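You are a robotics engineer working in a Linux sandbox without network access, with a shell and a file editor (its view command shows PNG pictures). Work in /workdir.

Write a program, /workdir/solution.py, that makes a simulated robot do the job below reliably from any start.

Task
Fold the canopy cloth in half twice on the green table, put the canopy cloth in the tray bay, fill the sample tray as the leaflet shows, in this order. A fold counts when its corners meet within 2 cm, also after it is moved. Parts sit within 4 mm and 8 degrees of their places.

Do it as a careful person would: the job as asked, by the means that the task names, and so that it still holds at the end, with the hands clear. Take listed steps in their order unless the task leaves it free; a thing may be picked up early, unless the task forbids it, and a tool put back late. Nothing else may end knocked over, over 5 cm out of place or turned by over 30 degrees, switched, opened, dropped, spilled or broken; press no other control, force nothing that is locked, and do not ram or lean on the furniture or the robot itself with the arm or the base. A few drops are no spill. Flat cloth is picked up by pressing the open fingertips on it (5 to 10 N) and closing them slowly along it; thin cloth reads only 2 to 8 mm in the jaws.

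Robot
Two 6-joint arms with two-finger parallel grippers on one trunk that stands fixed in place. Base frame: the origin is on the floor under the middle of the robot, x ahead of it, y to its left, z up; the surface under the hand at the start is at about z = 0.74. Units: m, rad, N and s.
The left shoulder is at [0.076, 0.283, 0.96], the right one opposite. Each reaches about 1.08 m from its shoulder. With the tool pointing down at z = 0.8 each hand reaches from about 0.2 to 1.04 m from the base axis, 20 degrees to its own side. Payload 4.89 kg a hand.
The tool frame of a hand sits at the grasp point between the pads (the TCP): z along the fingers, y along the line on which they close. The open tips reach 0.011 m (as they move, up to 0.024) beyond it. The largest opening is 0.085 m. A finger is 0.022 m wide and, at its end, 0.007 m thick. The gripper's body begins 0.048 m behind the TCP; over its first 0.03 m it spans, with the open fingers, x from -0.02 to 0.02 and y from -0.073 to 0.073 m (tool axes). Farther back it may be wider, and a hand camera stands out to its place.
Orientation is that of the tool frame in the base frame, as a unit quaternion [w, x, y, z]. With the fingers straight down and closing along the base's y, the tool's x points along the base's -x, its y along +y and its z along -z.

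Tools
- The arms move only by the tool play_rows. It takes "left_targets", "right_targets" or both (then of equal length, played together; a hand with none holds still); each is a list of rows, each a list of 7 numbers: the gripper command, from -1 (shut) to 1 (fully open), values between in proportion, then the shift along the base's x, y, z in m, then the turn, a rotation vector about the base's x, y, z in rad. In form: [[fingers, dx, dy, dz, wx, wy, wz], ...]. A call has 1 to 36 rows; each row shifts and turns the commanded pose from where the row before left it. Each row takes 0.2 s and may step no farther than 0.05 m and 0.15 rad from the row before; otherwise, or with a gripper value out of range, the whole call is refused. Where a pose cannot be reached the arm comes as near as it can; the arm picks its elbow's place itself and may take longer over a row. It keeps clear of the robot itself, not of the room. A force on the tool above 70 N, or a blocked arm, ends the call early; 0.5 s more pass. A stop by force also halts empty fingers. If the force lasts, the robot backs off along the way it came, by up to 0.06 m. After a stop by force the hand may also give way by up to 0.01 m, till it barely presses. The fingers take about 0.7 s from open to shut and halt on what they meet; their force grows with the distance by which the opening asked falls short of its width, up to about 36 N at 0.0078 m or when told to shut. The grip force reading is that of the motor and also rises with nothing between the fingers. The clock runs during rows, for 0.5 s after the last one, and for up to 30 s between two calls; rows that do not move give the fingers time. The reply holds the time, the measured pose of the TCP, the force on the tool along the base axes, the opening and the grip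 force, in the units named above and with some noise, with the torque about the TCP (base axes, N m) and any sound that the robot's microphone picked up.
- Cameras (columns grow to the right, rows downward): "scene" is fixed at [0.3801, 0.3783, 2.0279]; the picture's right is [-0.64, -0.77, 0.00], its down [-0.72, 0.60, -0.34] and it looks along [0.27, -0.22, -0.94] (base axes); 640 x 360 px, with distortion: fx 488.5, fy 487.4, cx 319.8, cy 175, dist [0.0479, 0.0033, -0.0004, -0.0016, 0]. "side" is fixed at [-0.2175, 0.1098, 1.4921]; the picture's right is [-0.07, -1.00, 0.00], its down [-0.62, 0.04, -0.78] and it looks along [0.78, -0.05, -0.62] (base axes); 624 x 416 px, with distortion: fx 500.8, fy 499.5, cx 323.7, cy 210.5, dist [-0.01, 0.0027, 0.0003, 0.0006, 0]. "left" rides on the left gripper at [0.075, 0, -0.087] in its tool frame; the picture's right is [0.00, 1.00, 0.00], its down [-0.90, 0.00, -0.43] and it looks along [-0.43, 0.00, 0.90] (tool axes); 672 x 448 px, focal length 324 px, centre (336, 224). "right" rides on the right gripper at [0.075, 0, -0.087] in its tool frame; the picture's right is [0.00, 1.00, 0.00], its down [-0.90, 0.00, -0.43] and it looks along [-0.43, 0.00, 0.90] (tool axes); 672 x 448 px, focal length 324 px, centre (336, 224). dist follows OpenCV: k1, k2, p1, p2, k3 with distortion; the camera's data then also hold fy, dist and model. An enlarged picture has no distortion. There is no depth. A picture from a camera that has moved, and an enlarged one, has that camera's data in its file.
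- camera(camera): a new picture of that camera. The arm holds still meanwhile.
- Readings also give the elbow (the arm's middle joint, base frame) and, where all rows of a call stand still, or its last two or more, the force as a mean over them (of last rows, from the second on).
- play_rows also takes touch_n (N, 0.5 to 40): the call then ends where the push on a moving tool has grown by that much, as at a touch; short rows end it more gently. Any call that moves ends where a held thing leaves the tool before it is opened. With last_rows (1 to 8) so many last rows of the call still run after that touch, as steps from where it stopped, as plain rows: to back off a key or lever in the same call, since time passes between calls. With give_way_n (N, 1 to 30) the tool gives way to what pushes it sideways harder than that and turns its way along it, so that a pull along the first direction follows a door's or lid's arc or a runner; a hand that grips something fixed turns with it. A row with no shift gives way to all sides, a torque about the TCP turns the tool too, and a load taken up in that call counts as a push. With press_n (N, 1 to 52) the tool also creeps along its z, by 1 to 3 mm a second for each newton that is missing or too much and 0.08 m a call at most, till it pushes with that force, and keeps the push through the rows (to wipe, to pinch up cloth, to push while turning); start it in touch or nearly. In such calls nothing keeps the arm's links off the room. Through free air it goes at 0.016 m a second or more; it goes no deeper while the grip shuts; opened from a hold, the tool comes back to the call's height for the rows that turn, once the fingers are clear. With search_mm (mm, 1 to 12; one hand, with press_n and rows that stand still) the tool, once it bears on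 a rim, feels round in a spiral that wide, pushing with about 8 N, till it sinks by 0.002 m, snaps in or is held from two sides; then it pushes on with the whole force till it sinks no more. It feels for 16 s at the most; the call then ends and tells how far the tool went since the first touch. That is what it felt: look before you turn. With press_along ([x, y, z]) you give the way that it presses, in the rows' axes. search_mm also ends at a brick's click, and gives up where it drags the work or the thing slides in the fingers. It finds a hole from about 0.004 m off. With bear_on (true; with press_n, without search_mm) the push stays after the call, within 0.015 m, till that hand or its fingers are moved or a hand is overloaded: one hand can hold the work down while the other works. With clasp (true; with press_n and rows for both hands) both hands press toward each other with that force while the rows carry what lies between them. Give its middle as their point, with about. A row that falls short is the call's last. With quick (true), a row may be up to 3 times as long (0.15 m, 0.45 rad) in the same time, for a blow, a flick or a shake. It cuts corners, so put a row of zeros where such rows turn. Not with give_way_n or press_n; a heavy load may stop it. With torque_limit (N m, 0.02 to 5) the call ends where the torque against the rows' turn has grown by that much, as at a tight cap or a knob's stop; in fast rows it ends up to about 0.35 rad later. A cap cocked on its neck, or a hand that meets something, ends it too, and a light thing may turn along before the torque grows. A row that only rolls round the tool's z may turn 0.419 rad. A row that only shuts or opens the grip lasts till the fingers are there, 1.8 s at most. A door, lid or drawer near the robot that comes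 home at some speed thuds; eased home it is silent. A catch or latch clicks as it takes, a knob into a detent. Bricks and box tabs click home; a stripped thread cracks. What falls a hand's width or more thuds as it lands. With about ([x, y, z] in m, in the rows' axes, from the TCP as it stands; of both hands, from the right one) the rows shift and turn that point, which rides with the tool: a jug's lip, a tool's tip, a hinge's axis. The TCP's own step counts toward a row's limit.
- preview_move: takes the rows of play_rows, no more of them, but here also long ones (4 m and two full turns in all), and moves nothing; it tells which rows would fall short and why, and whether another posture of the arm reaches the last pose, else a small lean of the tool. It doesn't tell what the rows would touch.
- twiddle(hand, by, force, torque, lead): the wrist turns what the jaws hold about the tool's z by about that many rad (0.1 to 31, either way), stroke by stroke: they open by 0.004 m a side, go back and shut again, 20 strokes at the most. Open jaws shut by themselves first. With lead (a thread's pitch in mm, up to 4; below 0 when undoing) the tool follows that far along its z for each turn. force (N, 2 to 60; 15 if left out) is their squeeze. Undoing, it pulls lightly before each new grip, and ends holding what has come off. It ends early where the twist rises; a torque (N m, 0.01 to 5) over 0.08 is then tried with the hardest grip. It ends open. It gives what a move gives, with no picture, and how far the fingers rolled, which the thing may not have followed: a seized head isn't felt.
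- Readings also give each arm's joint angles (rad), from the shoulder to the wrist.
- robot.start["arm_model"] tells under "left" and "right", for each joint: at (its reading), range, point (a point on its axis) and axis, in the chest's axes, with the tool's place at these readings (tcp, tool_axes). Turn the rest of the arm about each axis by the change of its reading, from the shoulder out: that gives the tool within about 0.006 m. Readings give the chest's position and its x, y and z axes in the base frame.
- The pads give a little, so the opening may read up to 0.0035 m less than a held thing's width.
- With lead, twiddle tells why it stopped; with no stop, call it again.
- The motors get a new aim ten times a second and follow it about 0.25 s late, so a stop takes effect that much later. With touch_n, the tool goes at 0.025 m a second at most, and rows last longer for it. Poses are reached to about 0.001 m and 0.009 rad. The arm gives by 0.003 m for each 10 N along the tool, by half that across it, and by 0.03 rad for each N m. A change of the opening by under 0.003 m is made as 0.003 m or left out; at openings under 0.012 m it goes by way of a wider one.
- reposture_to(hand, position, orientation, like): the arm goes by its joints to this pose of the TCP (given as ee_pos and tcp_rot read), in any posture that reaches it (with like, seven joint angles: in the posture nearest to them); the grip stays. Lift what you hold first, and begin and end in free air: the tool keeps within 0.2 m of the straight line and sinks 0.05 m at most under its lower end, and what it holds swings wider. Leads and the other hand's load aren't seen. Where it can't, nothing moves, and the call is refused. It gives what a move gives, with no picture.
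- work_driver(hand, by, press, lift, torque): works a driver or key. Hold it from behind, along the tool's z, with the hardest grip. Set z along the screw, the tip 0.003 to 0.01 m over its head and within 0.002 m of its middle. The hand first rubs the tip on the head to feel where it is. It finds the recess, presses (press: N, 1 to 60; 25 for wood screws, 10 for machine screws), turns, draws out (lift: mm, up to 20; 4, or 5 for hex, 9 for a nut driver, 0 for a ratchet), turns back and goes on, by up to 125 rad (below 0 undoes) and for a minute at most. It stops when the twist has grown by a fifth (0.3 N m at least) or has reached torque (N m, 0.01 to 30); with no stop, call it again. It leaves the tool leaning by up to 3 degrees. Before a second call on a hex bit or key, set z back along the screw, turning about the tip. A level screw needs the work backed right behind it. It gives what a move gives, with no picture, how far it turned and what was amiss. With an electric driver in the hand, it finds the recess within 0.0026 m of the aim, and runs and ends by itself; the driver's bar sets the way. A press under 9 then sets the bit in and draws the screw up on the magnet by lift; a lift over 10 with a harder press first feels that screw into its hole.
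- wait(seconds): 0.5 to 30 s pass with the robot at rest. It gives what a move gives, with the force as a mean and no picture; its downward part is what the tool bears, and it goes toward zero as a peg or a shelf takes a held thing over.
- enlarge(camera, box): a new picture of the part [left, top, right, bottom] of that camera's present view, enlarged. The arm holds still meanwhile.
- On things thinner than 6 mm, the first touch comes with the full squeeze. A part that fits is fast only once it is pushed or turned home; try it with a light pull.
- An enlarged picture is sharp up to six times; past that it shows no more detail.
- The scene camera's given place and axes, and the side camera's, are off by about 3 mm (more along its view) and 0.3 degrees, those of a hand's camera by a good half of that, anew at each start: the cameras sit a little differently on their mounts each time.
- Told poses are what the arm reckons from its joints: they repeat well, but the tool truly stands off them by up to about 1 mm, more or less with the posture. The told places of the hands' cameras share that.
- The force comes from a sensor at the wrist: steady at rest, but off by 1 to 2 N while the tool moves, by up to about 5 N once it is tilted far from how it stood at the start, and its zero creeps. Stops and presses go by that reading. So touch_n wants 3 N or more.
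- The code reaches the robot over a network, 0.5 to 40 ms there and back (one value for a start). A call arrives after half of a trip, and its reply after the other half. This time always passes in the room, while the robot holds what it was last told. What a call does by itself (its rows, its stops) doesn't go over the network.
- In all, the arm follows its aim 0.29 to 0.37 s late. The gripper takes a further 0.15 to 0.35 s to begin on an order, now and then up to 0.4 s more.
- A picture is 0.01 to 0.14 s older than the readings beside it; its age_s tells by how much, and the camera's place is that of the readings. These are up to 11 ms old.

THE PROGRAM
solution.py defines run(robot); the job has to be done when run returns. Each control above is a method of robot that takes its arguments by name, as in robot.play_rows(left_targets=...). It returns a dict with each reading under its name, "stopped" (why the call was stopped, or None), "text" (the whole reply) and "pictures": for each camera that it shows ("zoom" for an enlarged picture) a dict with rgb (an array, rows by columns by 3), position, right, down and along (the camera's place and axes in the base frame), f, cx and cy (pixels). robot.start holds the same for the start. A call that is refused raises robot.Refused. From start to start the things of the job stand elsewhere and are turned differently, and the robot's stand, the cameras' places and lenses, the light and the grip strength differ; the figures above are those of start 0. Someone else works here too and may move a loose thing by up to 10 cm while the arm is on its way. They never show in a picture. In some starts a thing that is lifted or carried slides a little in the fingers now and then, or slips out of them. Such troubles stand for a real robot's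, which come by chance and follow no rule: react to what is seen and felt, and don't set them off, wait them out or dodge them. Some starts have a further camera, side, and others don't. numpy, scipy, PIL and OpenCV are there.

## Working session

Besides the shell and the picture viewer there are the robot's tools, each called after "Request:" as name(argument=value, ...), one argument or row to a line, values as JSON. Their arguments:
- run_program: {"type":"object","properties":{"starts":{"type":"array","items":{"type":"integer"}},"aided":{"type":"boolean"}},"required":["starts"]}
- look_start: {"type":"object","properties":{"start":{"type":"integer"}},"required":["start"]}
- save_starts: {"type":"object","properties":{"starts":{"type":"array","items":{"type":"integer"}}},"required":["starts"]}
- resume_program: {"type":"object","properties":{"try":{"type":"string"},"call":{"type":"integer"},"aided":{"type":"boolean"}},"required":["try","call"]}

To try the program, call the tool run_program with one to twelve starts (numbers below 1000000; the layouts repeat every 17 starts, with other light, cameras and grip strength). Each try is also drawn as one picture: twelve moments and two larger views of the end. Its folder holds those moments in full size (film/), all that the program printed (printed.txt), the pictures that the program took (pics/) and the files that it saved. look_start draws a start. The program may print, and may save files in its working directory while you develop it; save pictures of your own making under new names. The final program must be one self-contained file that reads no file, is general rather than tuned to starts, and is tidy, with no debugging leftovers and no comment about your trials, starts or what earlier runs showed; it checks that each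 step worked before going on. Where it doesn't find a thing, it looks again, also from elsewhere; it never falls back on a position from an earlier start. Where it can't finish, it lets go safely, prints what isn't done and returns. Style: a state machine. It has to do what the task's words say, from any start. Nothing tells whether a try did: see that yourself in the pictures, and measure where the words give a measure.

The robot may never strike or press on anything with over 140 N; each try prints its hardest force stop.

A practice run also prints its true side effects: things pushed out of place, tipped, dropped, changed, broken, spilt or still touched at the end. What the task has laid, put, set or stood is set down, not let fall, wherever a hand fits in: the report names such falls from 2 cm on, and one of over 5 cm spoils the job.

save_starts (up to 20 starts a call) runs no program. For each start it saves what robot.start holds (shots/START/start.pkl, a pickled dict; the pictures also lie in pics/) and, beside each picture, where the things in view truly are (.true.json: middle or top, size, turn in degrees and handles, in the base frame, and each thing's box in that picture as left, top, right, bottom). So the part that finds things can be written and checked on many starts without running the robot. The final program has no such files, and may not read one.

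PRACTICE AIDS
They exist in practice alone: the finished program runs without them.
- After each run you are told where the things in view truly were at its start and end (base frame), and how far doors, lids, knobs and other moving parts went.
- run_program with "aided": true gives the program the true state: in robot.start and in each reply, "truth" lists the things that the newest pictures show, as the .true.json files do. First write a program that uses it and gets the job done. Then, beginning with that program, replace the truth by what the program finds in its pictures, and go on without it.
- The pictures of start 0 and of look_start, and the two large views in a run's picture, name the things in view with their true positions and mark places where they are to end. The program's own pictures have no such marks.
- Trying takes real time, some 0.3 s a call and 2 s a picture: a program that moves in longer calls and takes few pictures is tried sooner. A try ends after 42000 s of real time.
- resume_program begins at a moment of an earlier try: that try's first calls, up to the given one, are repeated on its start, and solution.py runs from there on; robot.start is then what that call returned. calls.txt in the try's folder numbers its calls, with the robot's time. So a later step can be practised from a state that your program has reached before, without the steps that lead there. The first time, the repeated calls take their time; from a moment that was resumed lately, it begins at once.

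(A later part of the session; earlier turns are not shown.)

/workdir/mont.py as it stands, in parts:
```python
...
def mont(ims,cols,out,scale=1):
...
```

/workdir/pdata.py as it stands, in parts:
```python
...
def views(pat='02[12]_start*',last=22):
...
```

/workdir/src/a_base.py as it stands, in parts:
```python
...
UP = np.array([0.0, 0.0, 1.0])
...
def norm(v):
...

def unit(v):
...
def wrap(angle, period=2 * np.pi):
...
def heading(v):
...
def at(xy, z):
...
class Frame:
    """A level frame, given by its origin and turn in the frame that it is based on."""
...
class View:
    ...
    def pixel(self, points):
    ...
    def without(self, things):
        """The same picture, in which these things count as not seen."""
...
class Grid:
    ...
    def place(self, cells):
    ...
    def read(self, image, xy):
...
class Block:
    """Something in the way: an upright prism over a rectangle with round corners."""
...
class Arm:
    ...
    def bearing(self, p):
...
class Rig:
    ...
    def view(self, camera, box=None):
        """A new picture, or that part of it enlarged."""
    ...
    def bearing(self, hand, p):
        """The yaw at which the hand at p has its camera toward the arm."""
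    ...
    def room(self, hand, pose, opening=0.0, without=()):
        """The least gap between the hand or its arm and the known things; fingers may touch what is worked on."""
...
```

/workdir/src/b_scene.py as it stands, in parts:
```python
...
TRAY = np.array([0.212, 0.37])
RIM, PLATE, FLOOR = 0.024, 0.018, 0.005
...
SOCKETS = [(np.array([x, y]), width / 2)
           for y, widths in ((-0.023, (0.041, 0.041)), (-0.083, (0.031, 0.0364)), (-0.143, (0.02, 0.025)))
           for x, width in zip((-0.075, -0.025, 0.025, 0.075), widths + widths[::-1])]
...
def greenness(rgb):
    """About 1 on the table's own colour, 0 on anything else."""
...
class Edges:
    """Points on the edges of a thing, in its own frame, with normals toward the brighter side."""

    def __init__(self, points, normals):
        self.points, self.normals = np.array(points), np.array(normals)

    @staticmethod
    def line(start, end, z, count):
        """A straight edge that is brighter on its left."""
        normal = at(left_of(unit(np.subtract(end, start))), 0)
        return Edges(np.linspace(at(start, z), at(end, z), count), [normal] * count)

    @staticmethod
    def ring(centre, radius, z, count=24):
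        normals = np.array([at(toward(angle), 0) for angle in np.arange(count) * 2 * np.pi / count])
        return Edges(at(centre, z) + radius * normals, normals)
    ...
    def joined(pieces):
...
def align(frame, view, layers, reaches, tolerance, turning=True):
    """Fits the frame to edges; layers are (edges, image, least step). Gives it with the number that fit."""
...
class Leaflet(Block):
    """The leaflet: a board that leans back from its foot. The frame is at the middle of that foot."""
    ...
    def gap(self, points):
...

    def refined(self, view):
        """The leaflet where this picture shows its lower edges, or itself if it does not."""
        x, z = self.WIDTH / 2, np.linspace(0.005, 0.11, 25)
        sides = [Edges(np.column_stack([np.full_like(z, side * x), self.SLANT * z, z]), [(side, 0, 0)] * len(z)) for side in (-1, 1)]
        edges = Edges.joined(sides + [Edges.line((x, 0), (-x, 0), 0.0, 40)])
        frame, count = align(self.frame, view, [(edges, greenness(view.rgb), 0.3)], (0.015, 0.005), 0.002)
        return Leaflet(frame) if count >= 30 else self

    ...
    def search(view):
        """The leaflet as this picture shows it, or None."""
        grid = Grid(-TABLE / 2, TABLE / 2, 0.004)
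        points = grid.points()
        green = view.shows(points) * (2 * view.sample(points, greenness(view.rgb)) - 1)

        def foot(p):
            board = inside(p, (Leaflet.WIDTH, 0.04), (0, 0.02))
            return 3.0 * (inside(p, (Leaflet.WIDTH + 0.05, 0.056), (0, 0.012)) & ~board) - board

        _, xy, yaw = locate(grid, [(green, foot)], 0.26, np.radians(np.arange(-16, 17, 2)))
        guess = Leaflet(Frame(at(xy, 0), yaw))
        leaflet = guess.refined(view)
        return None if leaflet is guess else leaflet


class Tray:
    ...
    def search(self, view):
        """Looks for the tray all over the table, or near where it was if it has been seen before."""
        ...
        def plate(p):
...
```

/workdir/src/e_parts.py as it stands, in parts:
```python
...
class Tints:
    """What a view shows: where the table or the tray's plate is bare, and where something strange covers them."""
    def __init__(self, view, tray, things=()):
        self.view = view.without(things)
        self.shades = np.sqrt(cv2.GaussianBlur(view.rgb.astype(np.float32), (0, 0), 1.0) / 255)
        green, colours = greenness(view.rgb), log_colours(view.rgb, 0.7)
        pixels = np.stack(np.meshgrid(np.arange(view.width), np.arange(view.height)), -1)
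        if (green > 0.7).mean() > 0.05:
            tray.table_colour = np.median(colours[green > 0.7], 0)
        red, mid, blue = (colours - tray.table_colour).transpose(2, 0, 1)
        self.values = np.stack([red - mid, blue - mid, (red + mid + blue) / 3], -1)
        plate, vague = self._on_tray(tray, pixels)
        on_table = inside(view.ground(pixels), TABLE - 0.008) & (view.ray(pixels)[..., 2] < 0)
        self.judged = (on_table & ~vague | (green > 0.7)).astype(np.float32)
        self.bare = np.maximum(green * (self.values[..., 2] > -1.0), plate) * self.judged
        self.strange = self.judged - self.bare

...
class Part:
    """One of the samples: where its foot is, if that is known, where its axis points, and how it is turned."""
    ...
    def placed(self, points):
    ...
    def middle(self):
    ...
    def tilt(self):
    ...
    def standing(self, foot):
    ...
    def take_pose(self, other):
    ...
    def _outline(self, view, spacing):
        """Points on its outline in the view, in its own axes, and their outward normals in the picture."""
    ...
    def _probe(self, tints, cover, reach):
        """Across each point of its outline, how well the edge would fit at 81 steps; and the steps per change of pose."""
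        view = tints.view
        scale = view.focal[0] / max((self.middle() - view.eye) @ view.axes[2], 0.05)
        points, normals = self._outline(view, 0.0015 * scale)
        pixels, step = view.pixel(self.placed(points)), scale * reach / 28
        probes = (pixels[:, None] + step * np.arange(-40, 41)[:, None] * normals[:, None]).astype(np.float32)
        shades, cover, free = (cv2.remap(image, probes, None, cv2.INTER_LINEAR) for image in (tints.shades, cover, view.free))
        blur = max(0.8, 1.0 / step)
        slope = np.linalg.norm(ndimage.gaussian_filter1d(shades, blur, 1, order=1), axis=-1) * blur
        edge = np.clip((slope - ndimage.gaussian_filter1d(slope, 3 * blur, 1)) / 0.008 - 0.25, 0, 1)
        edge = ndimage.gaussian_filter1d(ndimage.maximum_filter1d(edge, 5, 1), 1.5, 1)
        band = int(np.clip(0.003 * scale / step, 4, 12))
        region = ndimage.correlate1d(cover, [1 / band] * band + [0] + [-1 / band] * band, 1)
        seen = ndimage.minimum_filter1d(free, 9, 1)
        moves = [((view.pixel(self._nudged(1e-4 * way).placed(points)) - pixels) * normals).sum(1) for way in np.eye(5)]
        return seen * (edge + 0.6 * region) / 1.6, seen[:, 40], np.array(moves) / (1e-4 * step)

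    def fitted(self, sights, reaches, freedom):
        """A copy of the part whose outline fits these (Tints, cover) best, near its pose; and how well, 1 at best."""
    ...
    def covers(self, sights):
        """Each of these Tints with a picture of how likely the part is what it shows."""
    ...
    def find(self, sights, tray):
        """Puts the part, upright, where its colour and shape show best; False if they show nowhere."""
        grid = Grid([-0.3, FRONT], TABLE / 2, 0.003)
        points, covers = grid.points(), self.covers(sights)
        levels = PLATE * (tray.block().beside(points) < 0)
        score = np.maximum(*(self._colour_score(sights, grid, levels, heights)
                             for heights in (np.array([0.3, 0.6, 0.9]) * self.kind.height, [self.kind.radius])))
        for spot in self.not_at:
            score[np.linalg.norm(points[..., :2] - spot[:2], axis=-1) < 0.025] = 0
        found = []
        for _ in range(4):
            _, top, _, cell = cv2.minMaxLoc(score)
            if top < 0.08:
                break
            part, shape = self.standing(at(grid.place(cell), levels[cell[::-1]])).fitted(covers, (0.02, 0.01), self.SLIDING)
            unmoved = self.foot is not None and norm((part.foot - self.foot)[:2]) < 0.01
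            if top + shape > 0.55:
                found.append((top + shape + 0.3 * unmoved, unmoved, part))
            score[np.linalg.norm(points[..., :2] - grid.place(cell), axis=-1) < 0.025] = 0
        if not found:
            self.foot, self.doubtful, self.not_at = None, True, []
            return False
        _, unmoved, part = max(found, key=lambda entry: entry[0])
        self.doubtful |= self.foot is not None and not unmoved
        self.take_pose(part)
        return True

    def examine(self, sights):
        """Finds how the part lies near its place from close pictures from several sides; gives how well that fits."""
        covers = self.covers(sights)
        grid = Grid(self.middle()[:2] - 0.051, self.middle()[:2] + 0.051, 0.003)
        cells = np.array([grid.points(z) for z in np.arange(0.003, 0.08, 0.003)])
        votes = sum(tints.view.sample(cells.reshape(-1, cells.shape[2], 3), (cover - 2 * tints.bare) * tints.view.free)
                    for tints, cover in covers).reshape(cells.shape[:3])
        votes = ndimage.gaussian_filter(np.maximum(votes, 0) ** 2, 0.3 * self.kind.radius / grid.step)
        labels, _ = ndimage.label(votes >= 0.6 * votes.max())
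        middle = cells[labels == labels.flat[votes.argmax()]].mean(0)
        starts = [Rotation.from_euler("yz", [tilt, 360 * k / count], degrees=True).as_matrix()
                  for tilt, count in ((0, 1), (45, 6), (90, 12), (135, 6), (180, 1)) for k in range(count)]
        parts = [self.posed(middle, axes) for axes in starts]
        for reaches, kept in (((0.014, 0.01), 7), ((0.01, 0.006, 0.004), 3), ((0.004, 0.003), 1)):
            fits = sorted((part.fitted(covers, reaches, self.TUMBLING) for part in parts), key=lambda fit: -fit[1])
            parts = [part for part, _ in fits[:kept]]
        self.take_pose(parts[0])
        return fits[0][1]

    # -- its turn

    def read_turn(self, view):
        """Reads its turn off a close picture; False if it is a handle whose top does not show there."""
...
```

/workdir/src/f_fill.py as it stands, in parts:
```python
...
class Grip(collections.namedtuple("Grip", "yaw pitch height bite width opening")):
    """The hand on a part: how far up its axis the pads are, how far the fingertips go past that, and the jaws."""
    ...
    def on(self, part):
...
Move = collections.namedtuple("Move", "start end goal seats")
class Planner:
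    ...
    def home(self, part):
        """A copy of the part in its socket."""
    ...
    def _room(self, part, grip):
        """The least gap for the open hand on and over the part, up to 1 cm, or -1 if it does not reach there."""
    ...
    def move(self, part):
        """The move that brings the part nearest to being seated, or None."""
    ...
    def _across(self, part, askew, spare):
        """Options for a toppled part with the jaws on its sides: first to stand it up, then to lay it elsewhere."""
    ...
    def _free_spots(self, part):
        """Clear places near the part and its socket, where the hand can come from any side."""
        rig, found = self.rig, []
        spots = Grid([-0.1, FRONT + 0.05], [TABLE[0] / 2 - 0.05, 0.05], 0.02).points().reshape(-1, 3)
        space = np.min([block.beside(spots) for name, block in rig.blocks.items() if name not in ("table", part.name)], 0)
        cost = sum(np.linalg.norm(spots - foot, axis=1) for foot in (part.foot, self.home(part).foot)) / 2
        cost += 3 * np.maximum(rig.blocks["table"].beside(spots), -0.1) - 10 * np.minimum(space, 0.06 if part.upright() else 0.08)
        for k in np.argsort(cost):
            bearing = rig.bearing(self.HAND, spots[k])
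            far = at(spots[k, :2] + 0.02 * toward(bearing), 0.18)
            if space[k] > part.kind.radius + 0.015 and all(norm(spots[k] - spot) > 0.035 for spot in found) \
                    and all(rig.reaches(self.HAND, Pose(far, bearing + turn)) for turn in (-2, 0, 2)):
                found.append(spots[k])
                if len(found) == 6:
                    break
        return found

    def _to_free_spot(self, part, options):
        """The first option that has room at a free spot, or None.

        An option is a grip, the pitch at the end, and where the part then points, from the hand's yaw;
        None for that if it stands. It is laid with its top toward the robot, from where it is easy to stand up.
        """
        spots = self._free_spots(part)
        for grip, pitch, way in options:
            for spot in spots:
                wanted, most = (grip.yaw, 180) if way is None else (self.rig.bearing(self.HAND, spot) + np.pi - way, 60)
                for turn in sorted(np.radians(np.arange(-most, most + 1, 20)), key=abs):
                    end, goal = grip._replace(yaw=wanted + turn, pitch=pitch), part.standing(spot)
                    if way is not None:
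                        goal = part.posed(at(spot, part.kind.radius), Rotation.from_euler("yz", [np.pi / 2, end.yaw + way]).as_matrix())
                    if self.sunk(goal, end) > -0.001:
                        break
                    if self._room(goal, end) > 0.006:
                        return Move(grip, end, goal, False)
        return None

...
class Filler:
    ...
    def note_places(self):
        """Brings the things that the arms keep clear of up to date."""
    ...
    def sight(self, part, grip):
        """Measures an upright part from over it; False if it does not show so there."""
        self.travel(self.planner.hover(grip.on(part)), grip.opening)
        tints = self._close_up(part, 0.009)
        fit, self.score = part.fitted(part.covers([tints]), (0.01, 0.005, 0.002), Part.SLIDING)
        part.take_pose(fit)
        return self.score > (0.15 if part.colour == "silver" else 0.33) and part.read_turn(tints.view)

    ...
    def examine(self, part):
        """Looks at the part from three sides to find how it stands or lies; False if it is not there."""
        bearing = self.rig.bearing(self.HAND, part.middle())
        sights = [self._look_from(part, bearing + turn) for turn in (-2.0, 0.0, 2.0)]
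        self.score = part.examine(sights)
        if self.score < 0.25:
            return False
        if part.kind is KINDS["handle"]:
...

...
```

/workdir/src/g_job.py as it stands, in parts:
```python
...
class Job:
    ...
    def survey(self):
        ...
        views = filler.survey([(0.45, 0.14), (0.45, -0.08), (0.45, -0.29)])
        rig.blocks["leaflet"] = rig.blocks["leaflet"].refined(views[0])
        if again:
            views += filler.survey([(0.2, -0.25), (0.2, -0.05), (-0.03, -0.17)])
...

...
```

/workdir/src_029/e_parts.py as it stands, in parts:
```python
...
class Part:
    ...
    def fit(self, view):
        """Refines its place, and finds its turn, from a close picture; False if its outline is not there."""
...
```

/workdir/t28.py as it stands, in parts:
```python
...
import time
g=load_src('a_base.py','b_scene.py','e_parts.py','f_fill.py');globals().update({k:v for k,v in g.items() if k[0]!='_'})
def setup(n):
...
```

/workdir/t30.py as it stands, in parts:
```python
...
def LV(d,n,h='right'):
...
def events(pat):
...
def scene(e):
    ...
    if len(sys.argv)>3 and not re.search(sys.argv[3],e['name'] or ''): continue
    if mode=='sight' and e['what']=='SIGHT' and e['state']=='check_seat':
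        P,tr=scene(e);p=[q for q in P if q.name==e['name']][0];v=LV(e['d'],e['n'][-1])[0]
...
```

View /workdir/tmp/a.png

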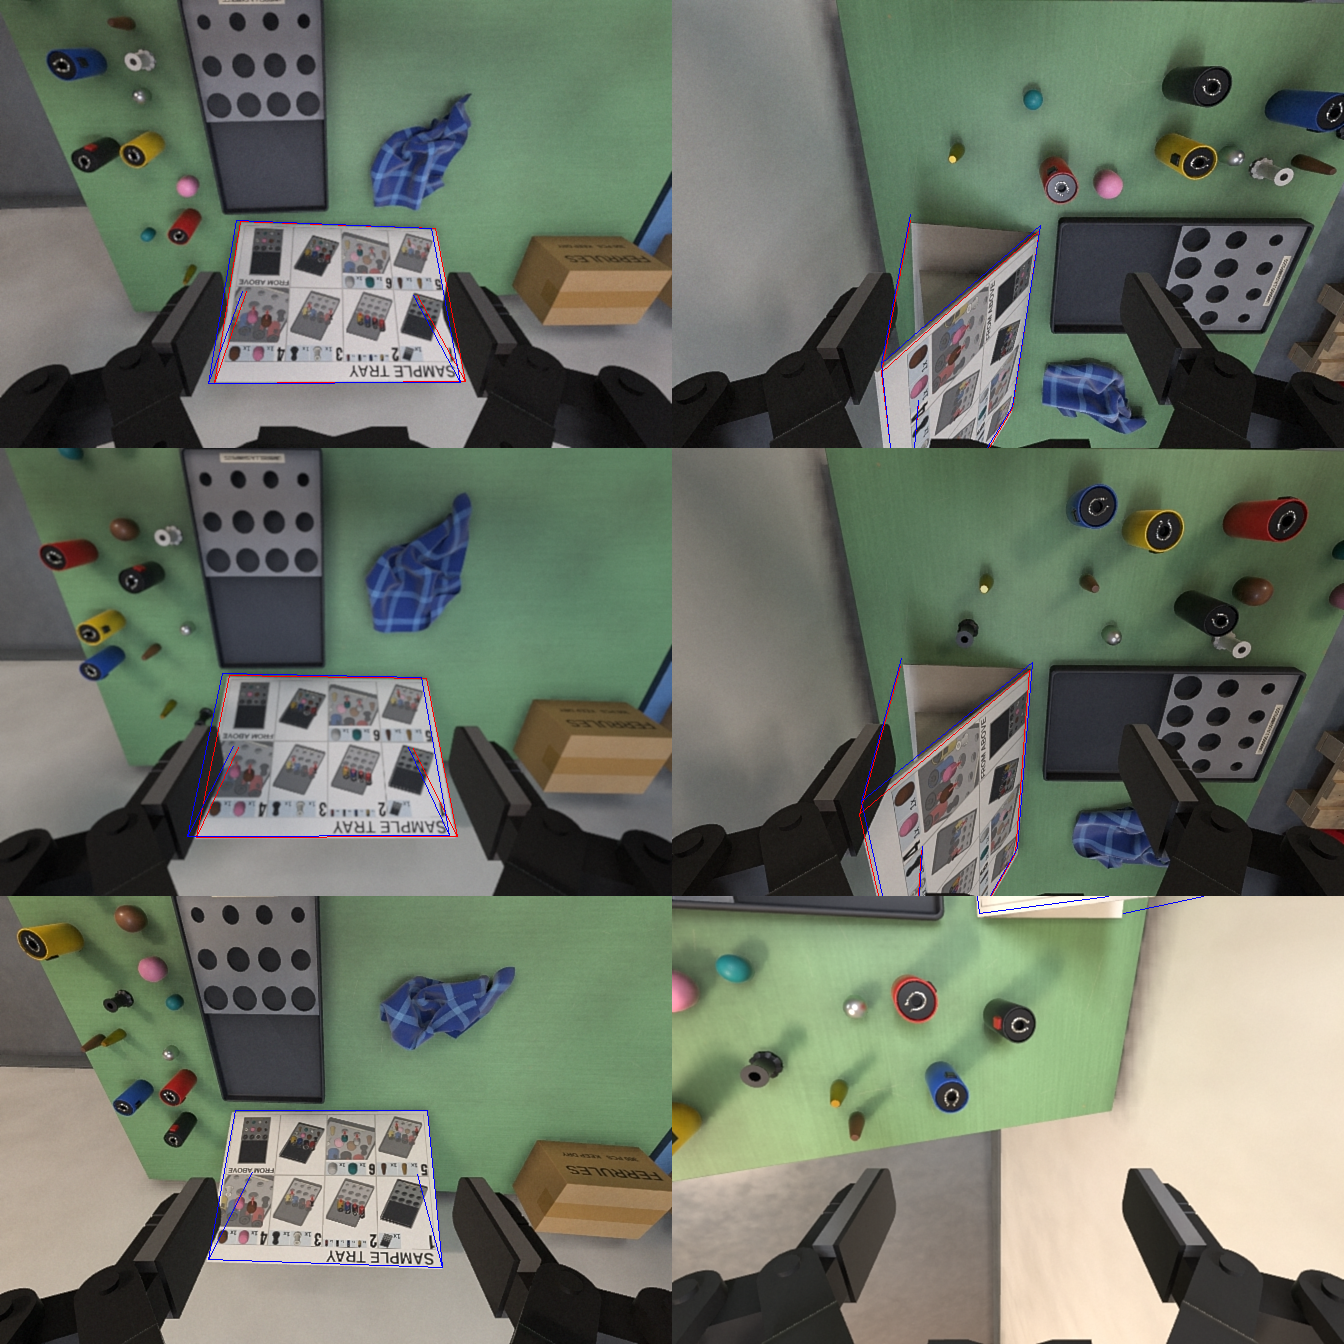

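```bash
cd /workdir/src; python3 - <<'E'
s=open('g_job.py').read()
s=s.replace('''        rig.blocks["leaflet"] = rig.blocks["leaflet"].refined(views[0])
''','')
open('g_job.py','w').write(s)
s=open('b_scene.py').read()
old=s[s.index('    def refined(self, view):'):s.index('    @staticmethod\n    def search(view):')]
s=s.replace(old,'')
s=s.replace('''        guess = Leaflet(Frame(at(xy, 0), yaw))
        leaflet = guess.refined(view)
        return None if leaflet is guess else leaflet
''','''        x, z = Leaflet.WIDTH / 2, np.linspace(0.005, 0.11, 25)
        sides = [Edges(np.column_stack([np.full_like(z, side * x), Leaflet.SLANT * z, z]), [(side, 0, 0)] * len(z))
                 for side in (-1, 1)]
        edges = Edges.joined(sides + [Edges.line((x, 0), (-x, 0), 0.0, 40)])
        frame, count = align(Frame(at(xy, 0), yaw), view, [(edges, greenness(view.rgb), 0.3)], (0.015, 0.005), 0.002)
        return Leaflet(frame) if count >= 30 else None
''')
open('b_scene.py','w').write(s)
s=open('e_parts.py').read()
s=s.replace('''        self.view = view.without(things)
''','''        self.view, self.plate = view.without(things), Block(tray.frame.origin, TRAY, PLATE, tray.frame.yaw)
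''')
s=s.replace('''        seen = ndimage.minimum_filter1d(free, 9, 1)
''','''        seen = ndimage.minimum_filter1d(free, 9, 1) * (tints.plate.gap(self.placed(points)) > 0)[:, None]
''')
open('e_parts.py','w').write(s)
E
cd ..; python3 t30.py '030*' sight & python3 t30.py '030*' exam runner > tmp/b.txt; wait; cat tmp/b.txt
```

```text
black handle 0.61/1.2 0.49/1.3 0.53/0.6 0.50/2.2 0.49/1.2 0.48/1.3 0.52/2.1
blue handle 0.87/1.7 0.83/0.6 0.87/0.5 0.54/2.4 0.62/3.1 0.51/0.8 0.55/3.0 0.78/2.8
white runner 0.73/1.5 0.75/1.4 0.73/0.8 0.75/1.5 0.74/1.1 0.70/1.2 0.73/2.2
brown knob 0.70/0.9 0.71/1.7 0.65/0.9 0.66/1.7 0.64/1.2 0.63/1.9
gold ferrule 0.61/0.9 0.66/0.2 0.61/1.4 0.62/0.4 0.62/1.0 0.59/0.8 0.59/1.1
silver finial 0.46/0.6 0.51/1.4 0.50/0.4 0.47/1.1 0.38/1.7 0.47/1.2 0.19/6.1
red handle 0.88/1.5 0.84/1.3 0.87/2.7 0.80/0.9 0.77/0.9 0.84/1.4 0.73/0.8 0.79/3.1
black runner 0.60/1.4 0.63/0.8 0.41/1.5 0.64/1.1 0.43/2.2 0.59/1.5 0.45/1.3 0.55/0.6 0.53/1.7
pink knob 0.92/2.2 0.93/1.3 0.87/1.6 0.87/2.1 0.85/1.3 0.76/0.1 0.85/2.6
teal finial 0.80/1.1 0.83/0.7 0.84/1.0 0.67/1.3 0.82/1.2 0.76/1.8
brown ferrule 0.70/0.3 0.63/0.5 0.74/1.4 0.82/1.6 0.69/1.2 0.60/0.8 0.64/0.8
yellow handle 0.75/1.5 0.77/2.0 0.70/3.5 0.73/2.0 0.78/3.2 0.70/2.1
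030_104:161 white runner 0.61 [0. 2. 0.] tilt 92/95 z14 | was 0.56
030_104:181 white runner 0.76 [1. 2. 0.] tilt 94/95 z14 | was 0.76
030_104:201 white runner 0.75 [1. 1. 1.] tilt 94/95 z13 | was 0.77
030_104:221 white runner 0.72 [0. 2. 2.] tilt 0/0 z22 | was 0.72
030_109:118 white runner 0.00 [  5.   5. 769.] tilt 0/95 z-726 | was 0.40
030_109:140 white runner 0.00 [  5.   5. 769.] tilt 0/95 z-726 | was 0.40
030_109:162 white runner 0.00 [  5.   5. 769.] tilt 0/95 z-726 | was 0.34
030_109:184 white runner 0.00 [  5.   5. 769.] tilt 0/95 z-726 | was 0.36
030_109:206 white runner 0.00 [  5.   5. 769.] tilt 0/95 z-726 | was 0.32
030_109:228 white runner 0.00 [  5.   5. 769.] tilt 0/95 z-726 | was 0.36
030_109:250 white runner 0.00 [  5.   5. 769.] tilt 0/95 z-726 | was 0.40
030_109:272 white runner 0.00 [  5.   5. 769.] tilt 0/95 z-726 | was 0.37
030_109:294 white runner 0.00 [  5.   5. 769.] tilt 0/95 z-726 | was 0.41
030_112:116 black runner 0.62 [ 1. -0. -0.] tilt 94/95 z31 | was 0.61
030_112:136 black runner 0.71 [ 0. -1.  1.] tilt 0/0 z22 | was 0.71
030_114:191 white runner 0.73 [-0. -0.  2.] tilt 0/0 z22 | was 0.73
030_114:224 white runner 0.00 [ 5.  5. 12.] tilt 0/95 z31 | was 0.17
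030_114:246 white runner 0.61 [-0.  0.  1.] tilt 94/95 z31 | was 0.61
030_114:266 white runner 0.75 [ 0. -0.  2.] tilt 0/0 z22 | was 0.76
030_55:149 black runner 0.24 [-0.  4. 17.] tilt 20/0 z27 | was 0.33
030_55:170 black runner 0.70 [-0.  0.  1.] tilt 96/95 z14 | was 0.70
030_55:190 black runner 0.71 [-1. -0.  2.] tilt 0/0 z22 | was 0.71
030_56:136 black runner 0.21 [-6. -2. 28.] tilt 157/0 z27 | was 0.21
030_56:171 black runner 0.21 [-8. -4. 22.] tilt 22/0 z27 | was 0.24
030_56:245 black runner 0.21 [-6. -7. 40.] tilt 151/0 z27 | was 0.24
030_64:254 black runner 0.29 [ 1.  4. 15.] tilt 15/0 z27 | was 0.32
030_64:274 black runner 0.68 [-1. -0.  2.] tilt 0/0 z22 | was 0.68
```

```bash
cd /workdir; cat > t31.py <<'E'
from t30 import *
ims=[]
for e in events('030*'):
    if e['what']=='SIGHT' and e['state']=='check_seat' and e['name']=='silver finial':
        P,tr=scene(e);p=[q for q in P if q.name==e['name']][0];v=LV(e['d'],e['n'][-1])[0]
        c=p.covers([Tints(v,tr,[q for q in P if q is not p]+[e['L'],e['cb']])]);home=p.standing(tr.place(SOCKETS[p.socket][0],FLOOR))
        q,s=home.fitted(c,(.01,.005,.002),Part.SLIDING);im=v.rgb[...,::-1].copy()
        for x in v.pixel(q.placed(q._outline(v,8)[0])): cv2.circle(im,tuple(x.astype(int)),1,(255,0,255),-1)
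        cv2.putText(im,e['tag']+' %.2f'%s,(5,25),0,.8,(0,255,255),2);ims.append(im)
        if s<.3: ims.append(cv2.cvtColor((c[0][1]*c[0][0].view.free*200+55*c[0][0].bare).astype(np.uint8),cv2.COLOR_GRAY2BGR))
mont(ims,4,'tmp/a.png',.55)
E
python3 t31.py
```

```text
(no output)
```

View /workdir/tmp/a.png

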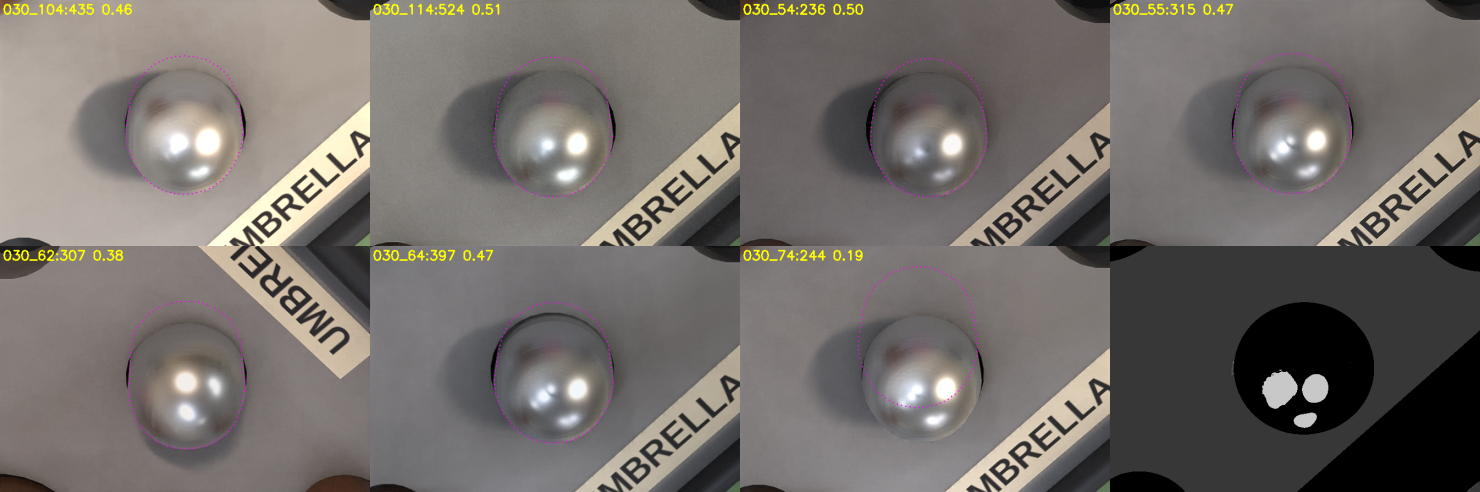

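```bash
cd /workdir/src; python3 - <<'E'
s=open('f_fill.py').read()
s=s.replace('''        fit, self.score = part.fitted(part.covers([tints]), (0.01, 0.005, 0.002), Part.SLIDING)
''','''        fit, self.score = max((part.fitted(part.covers([tints]), reaches, Part.SLIDING)
                               for reaches in ((0.01, 0.005, 0.002), (0.004, 0.002))), key=lambda fit: fit[1])
''')
s=s.replace("self.score = part.examine(sights)","self.score = part.examine(sights, self.tray)")
open('f_fill.py','w').write(s)
s=open('e_parts.py').read()
s=s.replace('''    def examine(self, sights):''','''    def examine(self, sights, tray):''')
s=s.replace('''        for reaches, kept in (((0.014, 0.01), 7), ((0.01, 0.006, 0.004), 3), ((0.004, 0.003), 1)):
            fits = sorted((part.fitted(covers, reaches, self.TUMBLING) for part in parts), key=lambda fit: -fit[1])
            parts = [part for part, _ in fits[:kept]]
        self.take_pose(parts[0])
        return fits[0][1]
''','''        for reaches, kept in (((0.014, 0.01), 7), ((0.01, 0.006, 0.004), 3), ((0.004, 0.003), 1)):
            fits = sorted((part.fitted(covers, reaches, self.TUMBLING) for part in parts), key=lambda fit: -fit[1])
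            parts = [part for part, _ in fits[:kept]]
        sunk = [self.standing(tray.place(SOCKETS[k][0], FLOOR)) for k in tray.open if SOCKETS[k][1] > self.kind.radius]
        fits += [part.fitted(covers, (0.004, 0.003), self.SLIDING) for part in sunk if norm((part.foot - middle)[:2]) < 0.03]
        part, score = max(fits, key=lambda fit: fit[1])
        self.take_pose(part)
        return score
''')
s=s.replace('''            if top + shape > 0.55:
                found.append((top + shape + 0.3 * unmoved, unmoved, part))
''','''            found.append((top + shape + 0.3 * (unmoved and top + shape > 0.55), unmoved, part))
''')
s=s.replace('''        _, unmoved, part = max(found, key=lambda entry: entry[0])
        self.doubtful |= self.foot is not None and not unmoved
''','''        merit, unmoved, part = max(found, key=lambda entry: entry[0])
        self.doubtful |= merit < 0.55 or self.foot is not None and not unmoved
''')
open('e_parts.py','w').write(s)
E
cd ..; sed -i 's/s=q.examine(\(.*\) for v in V\])/s=q.examine(\1 for v in V],tr)/' t30.py; (python3 t30.py '030_start[56]*' exam runner; python3 t30.py '030_start10[24]*' survey) > tmp/a.txt & python3 t30.py '030_start11*' survey > tmp/b.txt; wait; cat tmp/a.txt tmp/b.txt
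```

```text
030_55:149 black runner 0.45 [-1. -0.  0.] tilt 0/0 z27 | was 0.33
030_55:170 black runner 0.70 [-0.  0.  1.] tilt 96/95 z14 | was 0.70
030_55:190 black runner 0.71 [-1. -0.  2.] tilt 0/0 z22 | was 0.71
030_56:136 black runner 0.50 [-1.  0.  0.] tilt 0/0 z27 | was 0.21
030_56:171 black runner 0.52 [-1.  0.  0.] tilt 0/0 z27 | was 0.24
030_56:245 black runner 0.51 [-1.  1.  0.] tilt 0/0 z27 | was 0.24
030_64:254 black runner 0.37 [-0. -1.  0.] tilt 0/0 z27 | was 0.32
030_64:274 black runner 0.68 [-1. -0.  2.] tilt 0/0 z22 | was 0.68
030_102:28 3 2s 
030_102:58 6 4s blahan:19L
030_102:155 6 4s blarun:19L?
030_104:28 3 4s 
030_104:55 6 6s bluhan:21L
030_104:152 6 5s whirun:8L silfin:108
030_104:263 6 4s 
030_104:314 6 5s golfer:16L
030_104:411 6 3s silfin:13
030_112:28 3 2s 
030_112:55 6 4s 
030_112:107 6 4s blarun:11L
030_112:179 6 3s 
030_112:230 6 4s golfer:19L
030_112:302 6 3s teafin:1L
030_114:28 3 2s 
030_114:55 6 5s redhan:27L
030_114:182 6 5s 
030_114:308 6 5s 
030_114:359 6 3s brofer:18L
030_114:438 6 4s 
```

```bash
cd /workdir; cat > t32.py <<'E'
# planner replay at EXAMINE events: python3 t32.py PATTERN
import t28
from t30 import events,scene,LV
from t28 import *
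def state(e,cloth=True):
    n=int(e['d'].split('start')[1]);rig,f=setup(n%17);P,tr=scene(e);f.tray.frame=tr.frame;rig.blocks['leaflet']=Leaflet(e['L'].frame)
    for p,t in zip(f.parts,P): p.foot=t.foot.copy();p.seated=t.seated;p.turn=t.turn if p.kind.period else None
    p=[q for q in f.parts if q.name==e['name']][0];v=[float(x) for x in re.findall(r'-?\d+\.\d*',' '.join(re.findall(r'\[[^\]]*\]',e['line'])[-2:]))]
    z=unit(v[3:]);p.foot=np.array(v[:3])/1000;p.axes=Rotation.align_vectors([z],[UP])[0].as_matrix();p.turn=None
    f.note_places()
    if cloth: rig.blocks['cloth']=e['cb']
    return rig,f,p
import re
if __name__=='__main__':
  for e in events(sys.argv[1]):
    if e['what']=='EXAMINE' and 'True' in e['line'] and int(re.findall(r'tilt(\d+)',e['line']+' tilt0')[0])>30:
        out=[]
        for cloth in (True,False):
            rig,f,p=state(e,cloth);t0=time.time();m=f.planner.move(p)
            out.append('NONE' if m is None else '%s p%.1f->%.1f %s %.1fs'%('E' if m.start.width==p.kind.height else 'L' if m.goal.tilt()>1 else 'U',m.start.pitch,m.end.pitch,(m.goal.middle()[:2]*1000).round(),time.time()-t0))
        print(e['tag'],p.name,(p.middle()*1000).round(),'rel %d'%np.degrees(wrap(heading(p.axes[:,2])-rig.bearing('right',p.foot))),' | '.join(out),flush=True)
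E
python3 t32.py '030_start10[234]' > tmp/a.txt 2>&1 & python3 t32.py '030_start[16][14]*' > tmp/b.txt 2>&1; wait; cat tmp/a.txt tmp/b.txt
```

```text
030_102:70 black handle [ 422. -217.   20.] rel 169 E p0.2->0.2 [500.  10.] 0.4s | E p0.2->0.2 [500.  10.] 0.3s
030_102:93 black handle [500.  11.  20.] rel 179 U p0.8->-0.8 [500.  10.] 0.3s | U p0.8->-0.8 [500.  10.] 0.4s
030_103:67 blue handle [ 275. -156.   38.] rel 33 L p-0.0->-0.0 [420.  50.] 0.5s | L p-0.0->-0.0 [420.  50.] 0.3s
030_103:91 blue handle [441.  30.  21.] rel 160 L p-0.0->-0.0 [420.  50.] 0.3s | L p-0.0->-0.0 [420.  50.] 0.3s
030_103:114 blue handle [445.  36.  20.] rel -179 L p-0.0->0.0 [420.  50.] 0.2s | L p-0.0->0.0 [420.  50.] 0.2s
030_103:137 blue handle [440.  30.  21.] rel 179 L p-0.0->-0.0 [420.  50.] 0.4s | L p-0.0->-0.0 [420.  50.] 0.2s
030_103:160 blue handle [441.  31.  20.] rel 179 L p-0.0->0.0 [420.  50.] 0.3s | L p-0.0->0.0 [420.  50.] 0.2s
030_103:183 blue handle [441.  31.  20.] rel 179 L p-0.0->0.0 [420.  50.] 0.4s | L p-0.0->0.0 [420.  50.] 0.2s
030_103:206 blue handle [441.  29.  20.] rel 179 L p-0.0->0.0 [420.  50.] 0.4s | L p-0.0->0.0 [420.  50.] 0.4s
030_103:229 blue handle [441.  31.  20.] rel 179 L p-0.0->-0.0 [420.  50.] 0.3s | L p-0.0->-0.0 [420.  50.] 0.3s
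030_103:252 blue handle [440.  31.  20.] rel 179 L p-0.0->0.0 [420.  50.] 0.2s | L p-0.0->0.0 [420.  50.] 0.2s
030_104:67 blue handle [374. -73.  20.] rel 56 L p0.1->0.1 [  40. -270.] 2.0s | L p0.1->0.1 [  20. -190.] 1.8s
030_104:90 blue handle [  19. -291.   21.] rel 122 U p0.8->-0.8 [  40. -270.] 0.3s | U p0.8->-0.8 [  20. -230.] 0.3s
030_104:161 white runner [ 346. -142.   14.] rel 0 E p-0.0->-0.0 [  40. -270.] 0.3s | E p-0.0->-0.0 [  20. -190.] 0.2s
030_104:181 white runner [421. -83.  14.] rel 178 L p-0.0->-0.1 [420. -90.] 0.1s | L p-0.0->-0.1 [  20. -190.] 0.2s
030_104:201 white runner [420. -71.  14.] rel 179 U p0.6->-1.0 [  40. -270.] 0.2s | U p0.6->-1.0 [  20. -190.] 0.1s
030_104:323 gold ferrule [ 508. -191.    7.] rel -71 E p-0.1->-0.1 [ 420. -290.] 0.3s | E p-0.1->-0.1 [ 420. -290.] 0.3s
030_104:343 gold ferrule [ 419. -289.    8.] rel 178 U p0.7->-1.0 [ 420. -290.] 0.2s | U p0.7->-1.0 [ 420. -290.] 0.2s
030_112:116 black runner [ 223. -259.   31.] rel 158 U p0.7->-1.0 [  20. -250.] 0.6s | U p0.7->-1.0 [  20. -210.] 0.7s
030_112:239 gold ferrule [ 400. -275.    8.] rel -100 U p0.7->-1.0 [ 420. -150.] 0.7s | U p0.7->-1.0 [ 420. -150.] 0.3s
030_112:311 teal finial [ 279. -271.   29.] rel 21 E p-0.5->-0.5 [ 420. -150.] 0.4s | E p-0.5->-0.5 [ 420. -150.] 0.4s
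030_112:332 teal finial [ 423. -150.   12.] rel -179 U p0.6->-1.0 [ 420. -150.] 0.2s | U p0.6->-1.0 [ 420. -150.] 0.2s
030_114:67 red handle [276.  37.  26.] rel 86 E p0.2->0.2 [  40. -250.] 0.2s | E p0.2->0.2 [  40. -150.] 0.2s
030_114:90 red handle [  39. -250.   21.] rel 179 U p0.8->-0.8 [  40. -250.] 0.2s | U p0.8->-0.8 [  40. -210.] 0.1s
030_114:124 red handle [  97. -294.   21.] rel 152 U p0.8->-0.8 [  40. -250.] 0.4s | U p0.8->-0.8 [  40. -210.] 0.3s
030_114:246 white runner [ 289. -231.   31.] rel 94 U p-0.7->1.0 [  40. -250.] 0.3s | U p-0.7->1.0 [  40. -210.] 0.3s
030_114:368 brown ferrule [ 256. -259.   26.] rel 80 U p-0.7->1.0 [  40. -250.] 0.3s | U p-0.7->1.0 [  40. -230.] 0.3s
030_64:79 red handle [295. -81.  34.] rel 17 L p-0.0->0.2 [ 380. -170.] 0.2s | L p-0.0->0.2 [  20. -190.] 0.2s
030_64:103 red handle [ 374. -168.   22.] rel 160 U p0.7->-0.9 [ 380. -170.] 0.3s | U p0.7->-0.9 [  20. -190.] 0.3s
```

```bash
cd /workdir; cat > t31.py <<'E'
from t32 import *
for e in events('030_start103'):
    if e['tag'].endswith(':114'):
        rig,f,p=state(e,False);pl=f.planner
        print([(g.pitch.round(1),round(pi,1),w) for g,pi,w in pl._across(p,0.,.013)][:12])
        print(np.array(pl._free_spots(p)))
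        yaw=heading(p.axes[:,2])+np.pi
        for pitch in (.5,.6,.7,.8,.9):
            g=Grip(yaw,pitch,.03,.008,.04,.053);pose=g.on(p)
            print(pitch,pl.sunk(p,g),pl._room(p,g),{k:round(rig.room('right',pose,.053,[n for n in rig.blocks if n!=k])*1000) for k in rig.blocks if rig.room('right',pose,.053,[n for n in rig.blocks if n!=k])<.01})
E
python3 t31.py
```

```text
[(np.float64(-0.0), np.float64(0.0), np.float64(3.141592653589793)), (np.float64(-0.1), np.float64(-0.1), np.float64(3.141592653589793)), (np.float64(0.1), np.float64(0.1), np.float64(3.141592653589793)), (np.float64(-0.2), np.float64(-0.2), np.float64(3.141592653589793)), (np.float64(0.2), np.float64(0.2), np.float64(3.141592653589793)), (np.float64(-0.0), np.float64(0.0), np.float64(3.141592653589793)), (np.float64(-0.1), np.float64(-0.1), np.float64(3.141592653589793)), (np.float64(0.1), np.float64(0.1), np.float64(3.141592653589793)), (np.float64(-0.3), np.float64(-0.3), np.float64(3.141592653589793)), (np.float64(-0.2), np.float64(-0.2), np.float64(3.141592653589793)), (np.float64(0.2), np.float64(0.2), np.float64(3.141592653589793)), (np.float64(0.3), np.float64(0.3), np.float64(3.141592653589793))]
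[[ 0.42  0.05  0.  ]
 [ 0.48 -0.19  0.  ]
 [ 0.44  0.01  0.  ]
 [ 0.46  0.05  0.  ]
 [ 0.44 -0.19  0.  ]
 [ 0.38  0.03  0.  ]]
0.5 -0.007885647961170566 -0.0011108276680057289 {'black handle': -1, 'blue handle': 6}
0.6 -0.0073662372543169576 -0.002875769534701634 {'black handle': -3, 'blue handle': 6, 'yellow handle': 5}
0.7 -0.006974857323049269 -0.001968883572344801 {'black handle': -2, 'blue handle': 6, 'yellow handle': 1}
0.8 -0.006715418706267705 -0.004484847993886348 {'black handle': -1, 'blue handle': 6, 'yellow handle': -4}
0.9 -0.0065905136288721446 -0.005003125958206539 {'black handle': -1, 'blue handle': 3, 'yellow handle': -5, 'brown knob': 9}
```

```bash
cd /workdir/src; python3 - <<'E'
s=open('f_fill.py').read()
s=s.replace('''                    if self._room(goal, end) > 0.006:
                        return Move(grip, end, goal, False)
''','''                    if self._room(goal, end) > 0.006 and (way is None or self._can_raise(goal)):
                        return Move(grip, end, goal, False)
''')
s=s.replace('''    def _to_free_spot(self, part, options):''','''    def _can_raise(self, part):
        """Whether the hand has room to take the lying part slantwise from its top, as it must to stand it up."""
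        kind = part.kind
        return self._room(part, Grip(heading(-part.axes[:, 2]), 0.7, kind.waist, 0.0, kind.width, 2 * kind.radius + 0.013)) > 0.008

    def _to_free_spot(self, part, options):''')
s=s.replace("all(norm(spots[k] - spot) > 0.035 for spot in found)","all(norm(spots[k] - spot) > 0.045 for spot in found)").replace("if len(found) == 6:","if len(found) == 8:")
open('f_fill.py','w').write(s)
E
cd ..; python3 t32.py '030_start10[234]' > tmp/a.txt 2>&1 & (for s in 104 112 114 64; do grep -E "EXAMINE|PLAN|PICK|SIGHT|stopped|left the" runs/030_start$s/notes.txt | grep -B3 -A2 -E "PICK.*False|left the" | cut -c1-170; done) > tmp/b.txt; wait; cat tmp/a.txt tmp/b.txt
```

```text
030_102:70 black handle [ 422. -217.   20.] rel 169 E p0.2->0.2 [500.  10.] 0.3s | E p0.2->0.2 [500.  10.] 0.3s
030_102:93 black handle [500.  11.  20.] rel 179 U p0.8->-0.8 [500.  10.] 0.2s | U p0.8->-0.8 [500.  10.] 0.2s
030_103:67 blue handle [ 275. -156.   38.] rel 33 L p-0.0->-0.0 [420.  50.] 0.3s | L p-0.0->-0.0 [420.  50.] 0.3s
030_103:91 blue handle [441.  30.  21.] rel 160 L p-0.0->-0.0 [420.  50.] 0.3s | L p-0.0->-0.0 [420.  50.] 0.4s
030_103:114 blue handle [445.  36.  20.] rel -179 L p-0.0->0.0 [420.  50.] 0.2s | L p-0.0->0.0 [420.  50.] 0.2s
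030_103:137 blue handle [440.  30.  21.] rel 179 L p-0.0->-0.0 [420.  50.] 0.2s | L p-0.0->-0.0 [420.  50.] 0.2s
030_103:160 blue handle [441.  31.  20.] rel 179 L p-0.0->0.0 [420.  50.] 0.2s | L p-0.0->0.0 [420.  50.] 0.2s
030_103:183 blue handle [441.  31.  20.] rel 179 L p-0.0->0.0 [420.  50.] 0.2s | L p-0.0->0.0 [420.  50.] 0.2s
030_103:206 blue handle [441.  29.  20.] rel 179 L p-0.0->0.0 [420.  50.] 0.2s | L p-0.0->0.0 [420.  50.] 0.2s
030_103:229 blue handle [441.  31.  20.] rel 179 L p-0.0->-0.0 [420.  50.] 0.2s | L p-0.0->-0.0 [420.  50.] 0.2s
030_103:252 blue handle [440.  31.  20.] rel 179 L p-0.0->0.0 [420.  50.] 0.2s | L p-0.0->0.0 [420.  50.] 0.2s
030_104:67 blue handle [374. -73.  20.] rel 56 L p0.1->0.1 [  40. -270.] 1.8s | L p0.1->0.1 [  20. -190.] 2.1s
030_104:90 blue handle [  19. -291.   21.] rel 122 U p0.8->-0.8 [  40. -270.] 0.3s | U p0.8->-0.8 [  20. -230.] 0.3s
030_104:161 white runner [ 346. -142.   14.] rel 0 E p-0.0->-0.0 [  40. -270.] 0.2s | E p-0.0->-0.0 [  20. -190.] 0.3s
030_104:181 white runner [421. -83.  14.] rel 178 L p-0.0->-0.1 [420. -90.] 0.2s | L p-0.0->-0.1 [  20. -190.] 0.2s
030_104:201 white runner [420. -71.  14.] rel 179 U p0.6->-1.0 [  40. -270.] 0.2s | U p0.6->-1.0 [  20. -190.] 0.2s
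030_104:323 gold ferrule [ 508. -191.    7.] rel -71 E p-0.1->-0.1 [ 420. -290.] 0.5s | E p-0.1->-0.1 [ 420. -290.] 0.3s
030_104:343 gold ferrule [ 419. -289.    8.] rel 178 U p0.7->-1.0 [ 420. -290.] 0.2s | U p0.7->-1.0 [ 420. -290.] 0.2s
90 157 EXAMINE red handle True 0.79 [0.3 0.1 0.1] turn21 tilt89/90 [  24. -218.   21.] [ 0.414 -0.91   0.006]
90 157 PLAN red handle 0.1s [1.998 0.8   0.03  0.008 0.04  0.053] [ 0.602 -0.765] [ 0.04 -0.25  0.  ] tilt0
94 165 PICK red handle True w39.6
96 169   ! stopped in row 13 (right hand): the held thing left the tool; the commanded pose is now the measured one
124 216 EXAMINE red handle True 0.77 [-1.8  0.3  1.9] turn73 tilt90/90 [ 101. -259.   21.] [-0.125 -0.992 -0.005]
124 216 PLAN red handle 0.3s [1.445 0.8   0.067 0.008 0.04  0.053] [ 0.747 -0.776] [ 0.04 -0.25  0.  ] tilt0
--
159 267 PLAN white runner 0.3s [3.544 0.    0.04  0.012 0.022 0.032] [3.665 0.   ] seat tilt0
162 271 SIGHT white runner True 0.57 [-1.1  0.2  0.5] turn-1 [ 413. -330.    0.]
162 271 PLAN white runner 0.8s [3.416 0.    0.04  0.012 0.022 0.032] [3.751 0.   ] seat tilt0
166 278 PICK white runner False w11.6
191 322 EXAMINE white runner True 0.73 [-0.2 -0.2  0.5] turn0 [ 376. -284.    0.] [0. 0. 1.]
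191 322 PLAN white runner 0.7s [3.619 0.    0.04  0.012 0.022 0.032] [3.162 0.   ] seat tilt0
--
414 707 EXAMINE silver finial True 0.44 [-0.8 -0.1 -0. ] [566. -93.   0.] [0. 0. 1.]
414 707 PLAN silver finial 0.3s [3.39  0.    0.024 0.012 0.024 0.034] [3.931 0.   ] seat tilt0
418 713 PICK silver finial True w23.2
420 716   ! stopped in row 6 (right hand): the held thing left the tool; the commanded pose is now the measured one
447 764 EXAMINE silver finial True 0.46 [-0.5  0.7 -0. ] [ 554. -107.    0.] [0. 0. 1.]
447 764 PLAN silver finial 0.3s [3.4   0.    0.024 0.012 0.024 0.034] [3.931 0.   ] seat tilt0
451 770 PICK silver finial True w23.2
453 773   ! stopped in row 8 (right hand): the held thing left the tool; the commanded pose is now the measured one
478 817 EXAMINE silver finial True 0.40 [-0.8 -0.3 -0. ] [ 509. -151.    0.] [0. 0. 1.]
478 817 PLAN silver finial 0.2s [3.444 0.    0.024 0.012 0.024 0.034] [3.93 0.  ] seat tilt0
482 824 PICK silver finial True w23.7
484 825   ! stopped in row 1 (right hand): the held thing left the tool; the commanded pose is now the measured one
509 869 EXAMINE silver finial True 0.38 [-0.1  0.2 -0. ] [ 509. -150.    0.] [0. 0. 1.]
509 869 PLAN silver finial 0.3s [3.445 0.    0.024 0.012 0.024 0.034] [3.931 0.   ] seat tilt0
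45 74 SIGHT red handle True 0.52 [-0.4 -2.5 -0. ] turn0 [ 380. -171.    0.]
45 74 PLAN red handle 0.1s [5.079 0.    0.067 0.012 0.04  0.05 ] [1.831 0.   ] seat tilt0
49 80 PICK red handle True w40.3
51 84   ! stopped in row 14 (right hand): the held thing left the tool; the commanded pose is now the measured one
79 130 EXAMINE red handle True 0.88 [-1.2 -0.3  1. ] tilt100/99 [ 309. -113.   40.] [-0.399  0.9   -0.174]
79 130 PLAN red handle 0.2s [ 1.988 -0.     0.03   0.004  0.04   0.053] [4.378 0.175] [ 0.392 -0.137  0.02 ] tilt90
--
107 182 PICK red handle True w39.7
123 213 EXAMINE red handle True 0.34 [ 1.1  1.1 -0. ] turn0 [ 382. -169.    0.] [0. 0. 1.]
123 213 PLAN red handle 0.1s [3.587 0.    0.067 0.012 0.04  0.05 ] [-2.096  0.   ] seat tilt0
127 220 PICK red handle False w29.1
152 266 EXAMINE red handle True 0.71 [ 0.5  1.1 -0. ] turn0 [ 431. -192.    0.] [0. 0. 1.]
152 266 PLAN red handle 0.1s [3.508 0.    0.067 0.012 0.04  0.05 ] [-2.097  0.   ] seat tilt0
```

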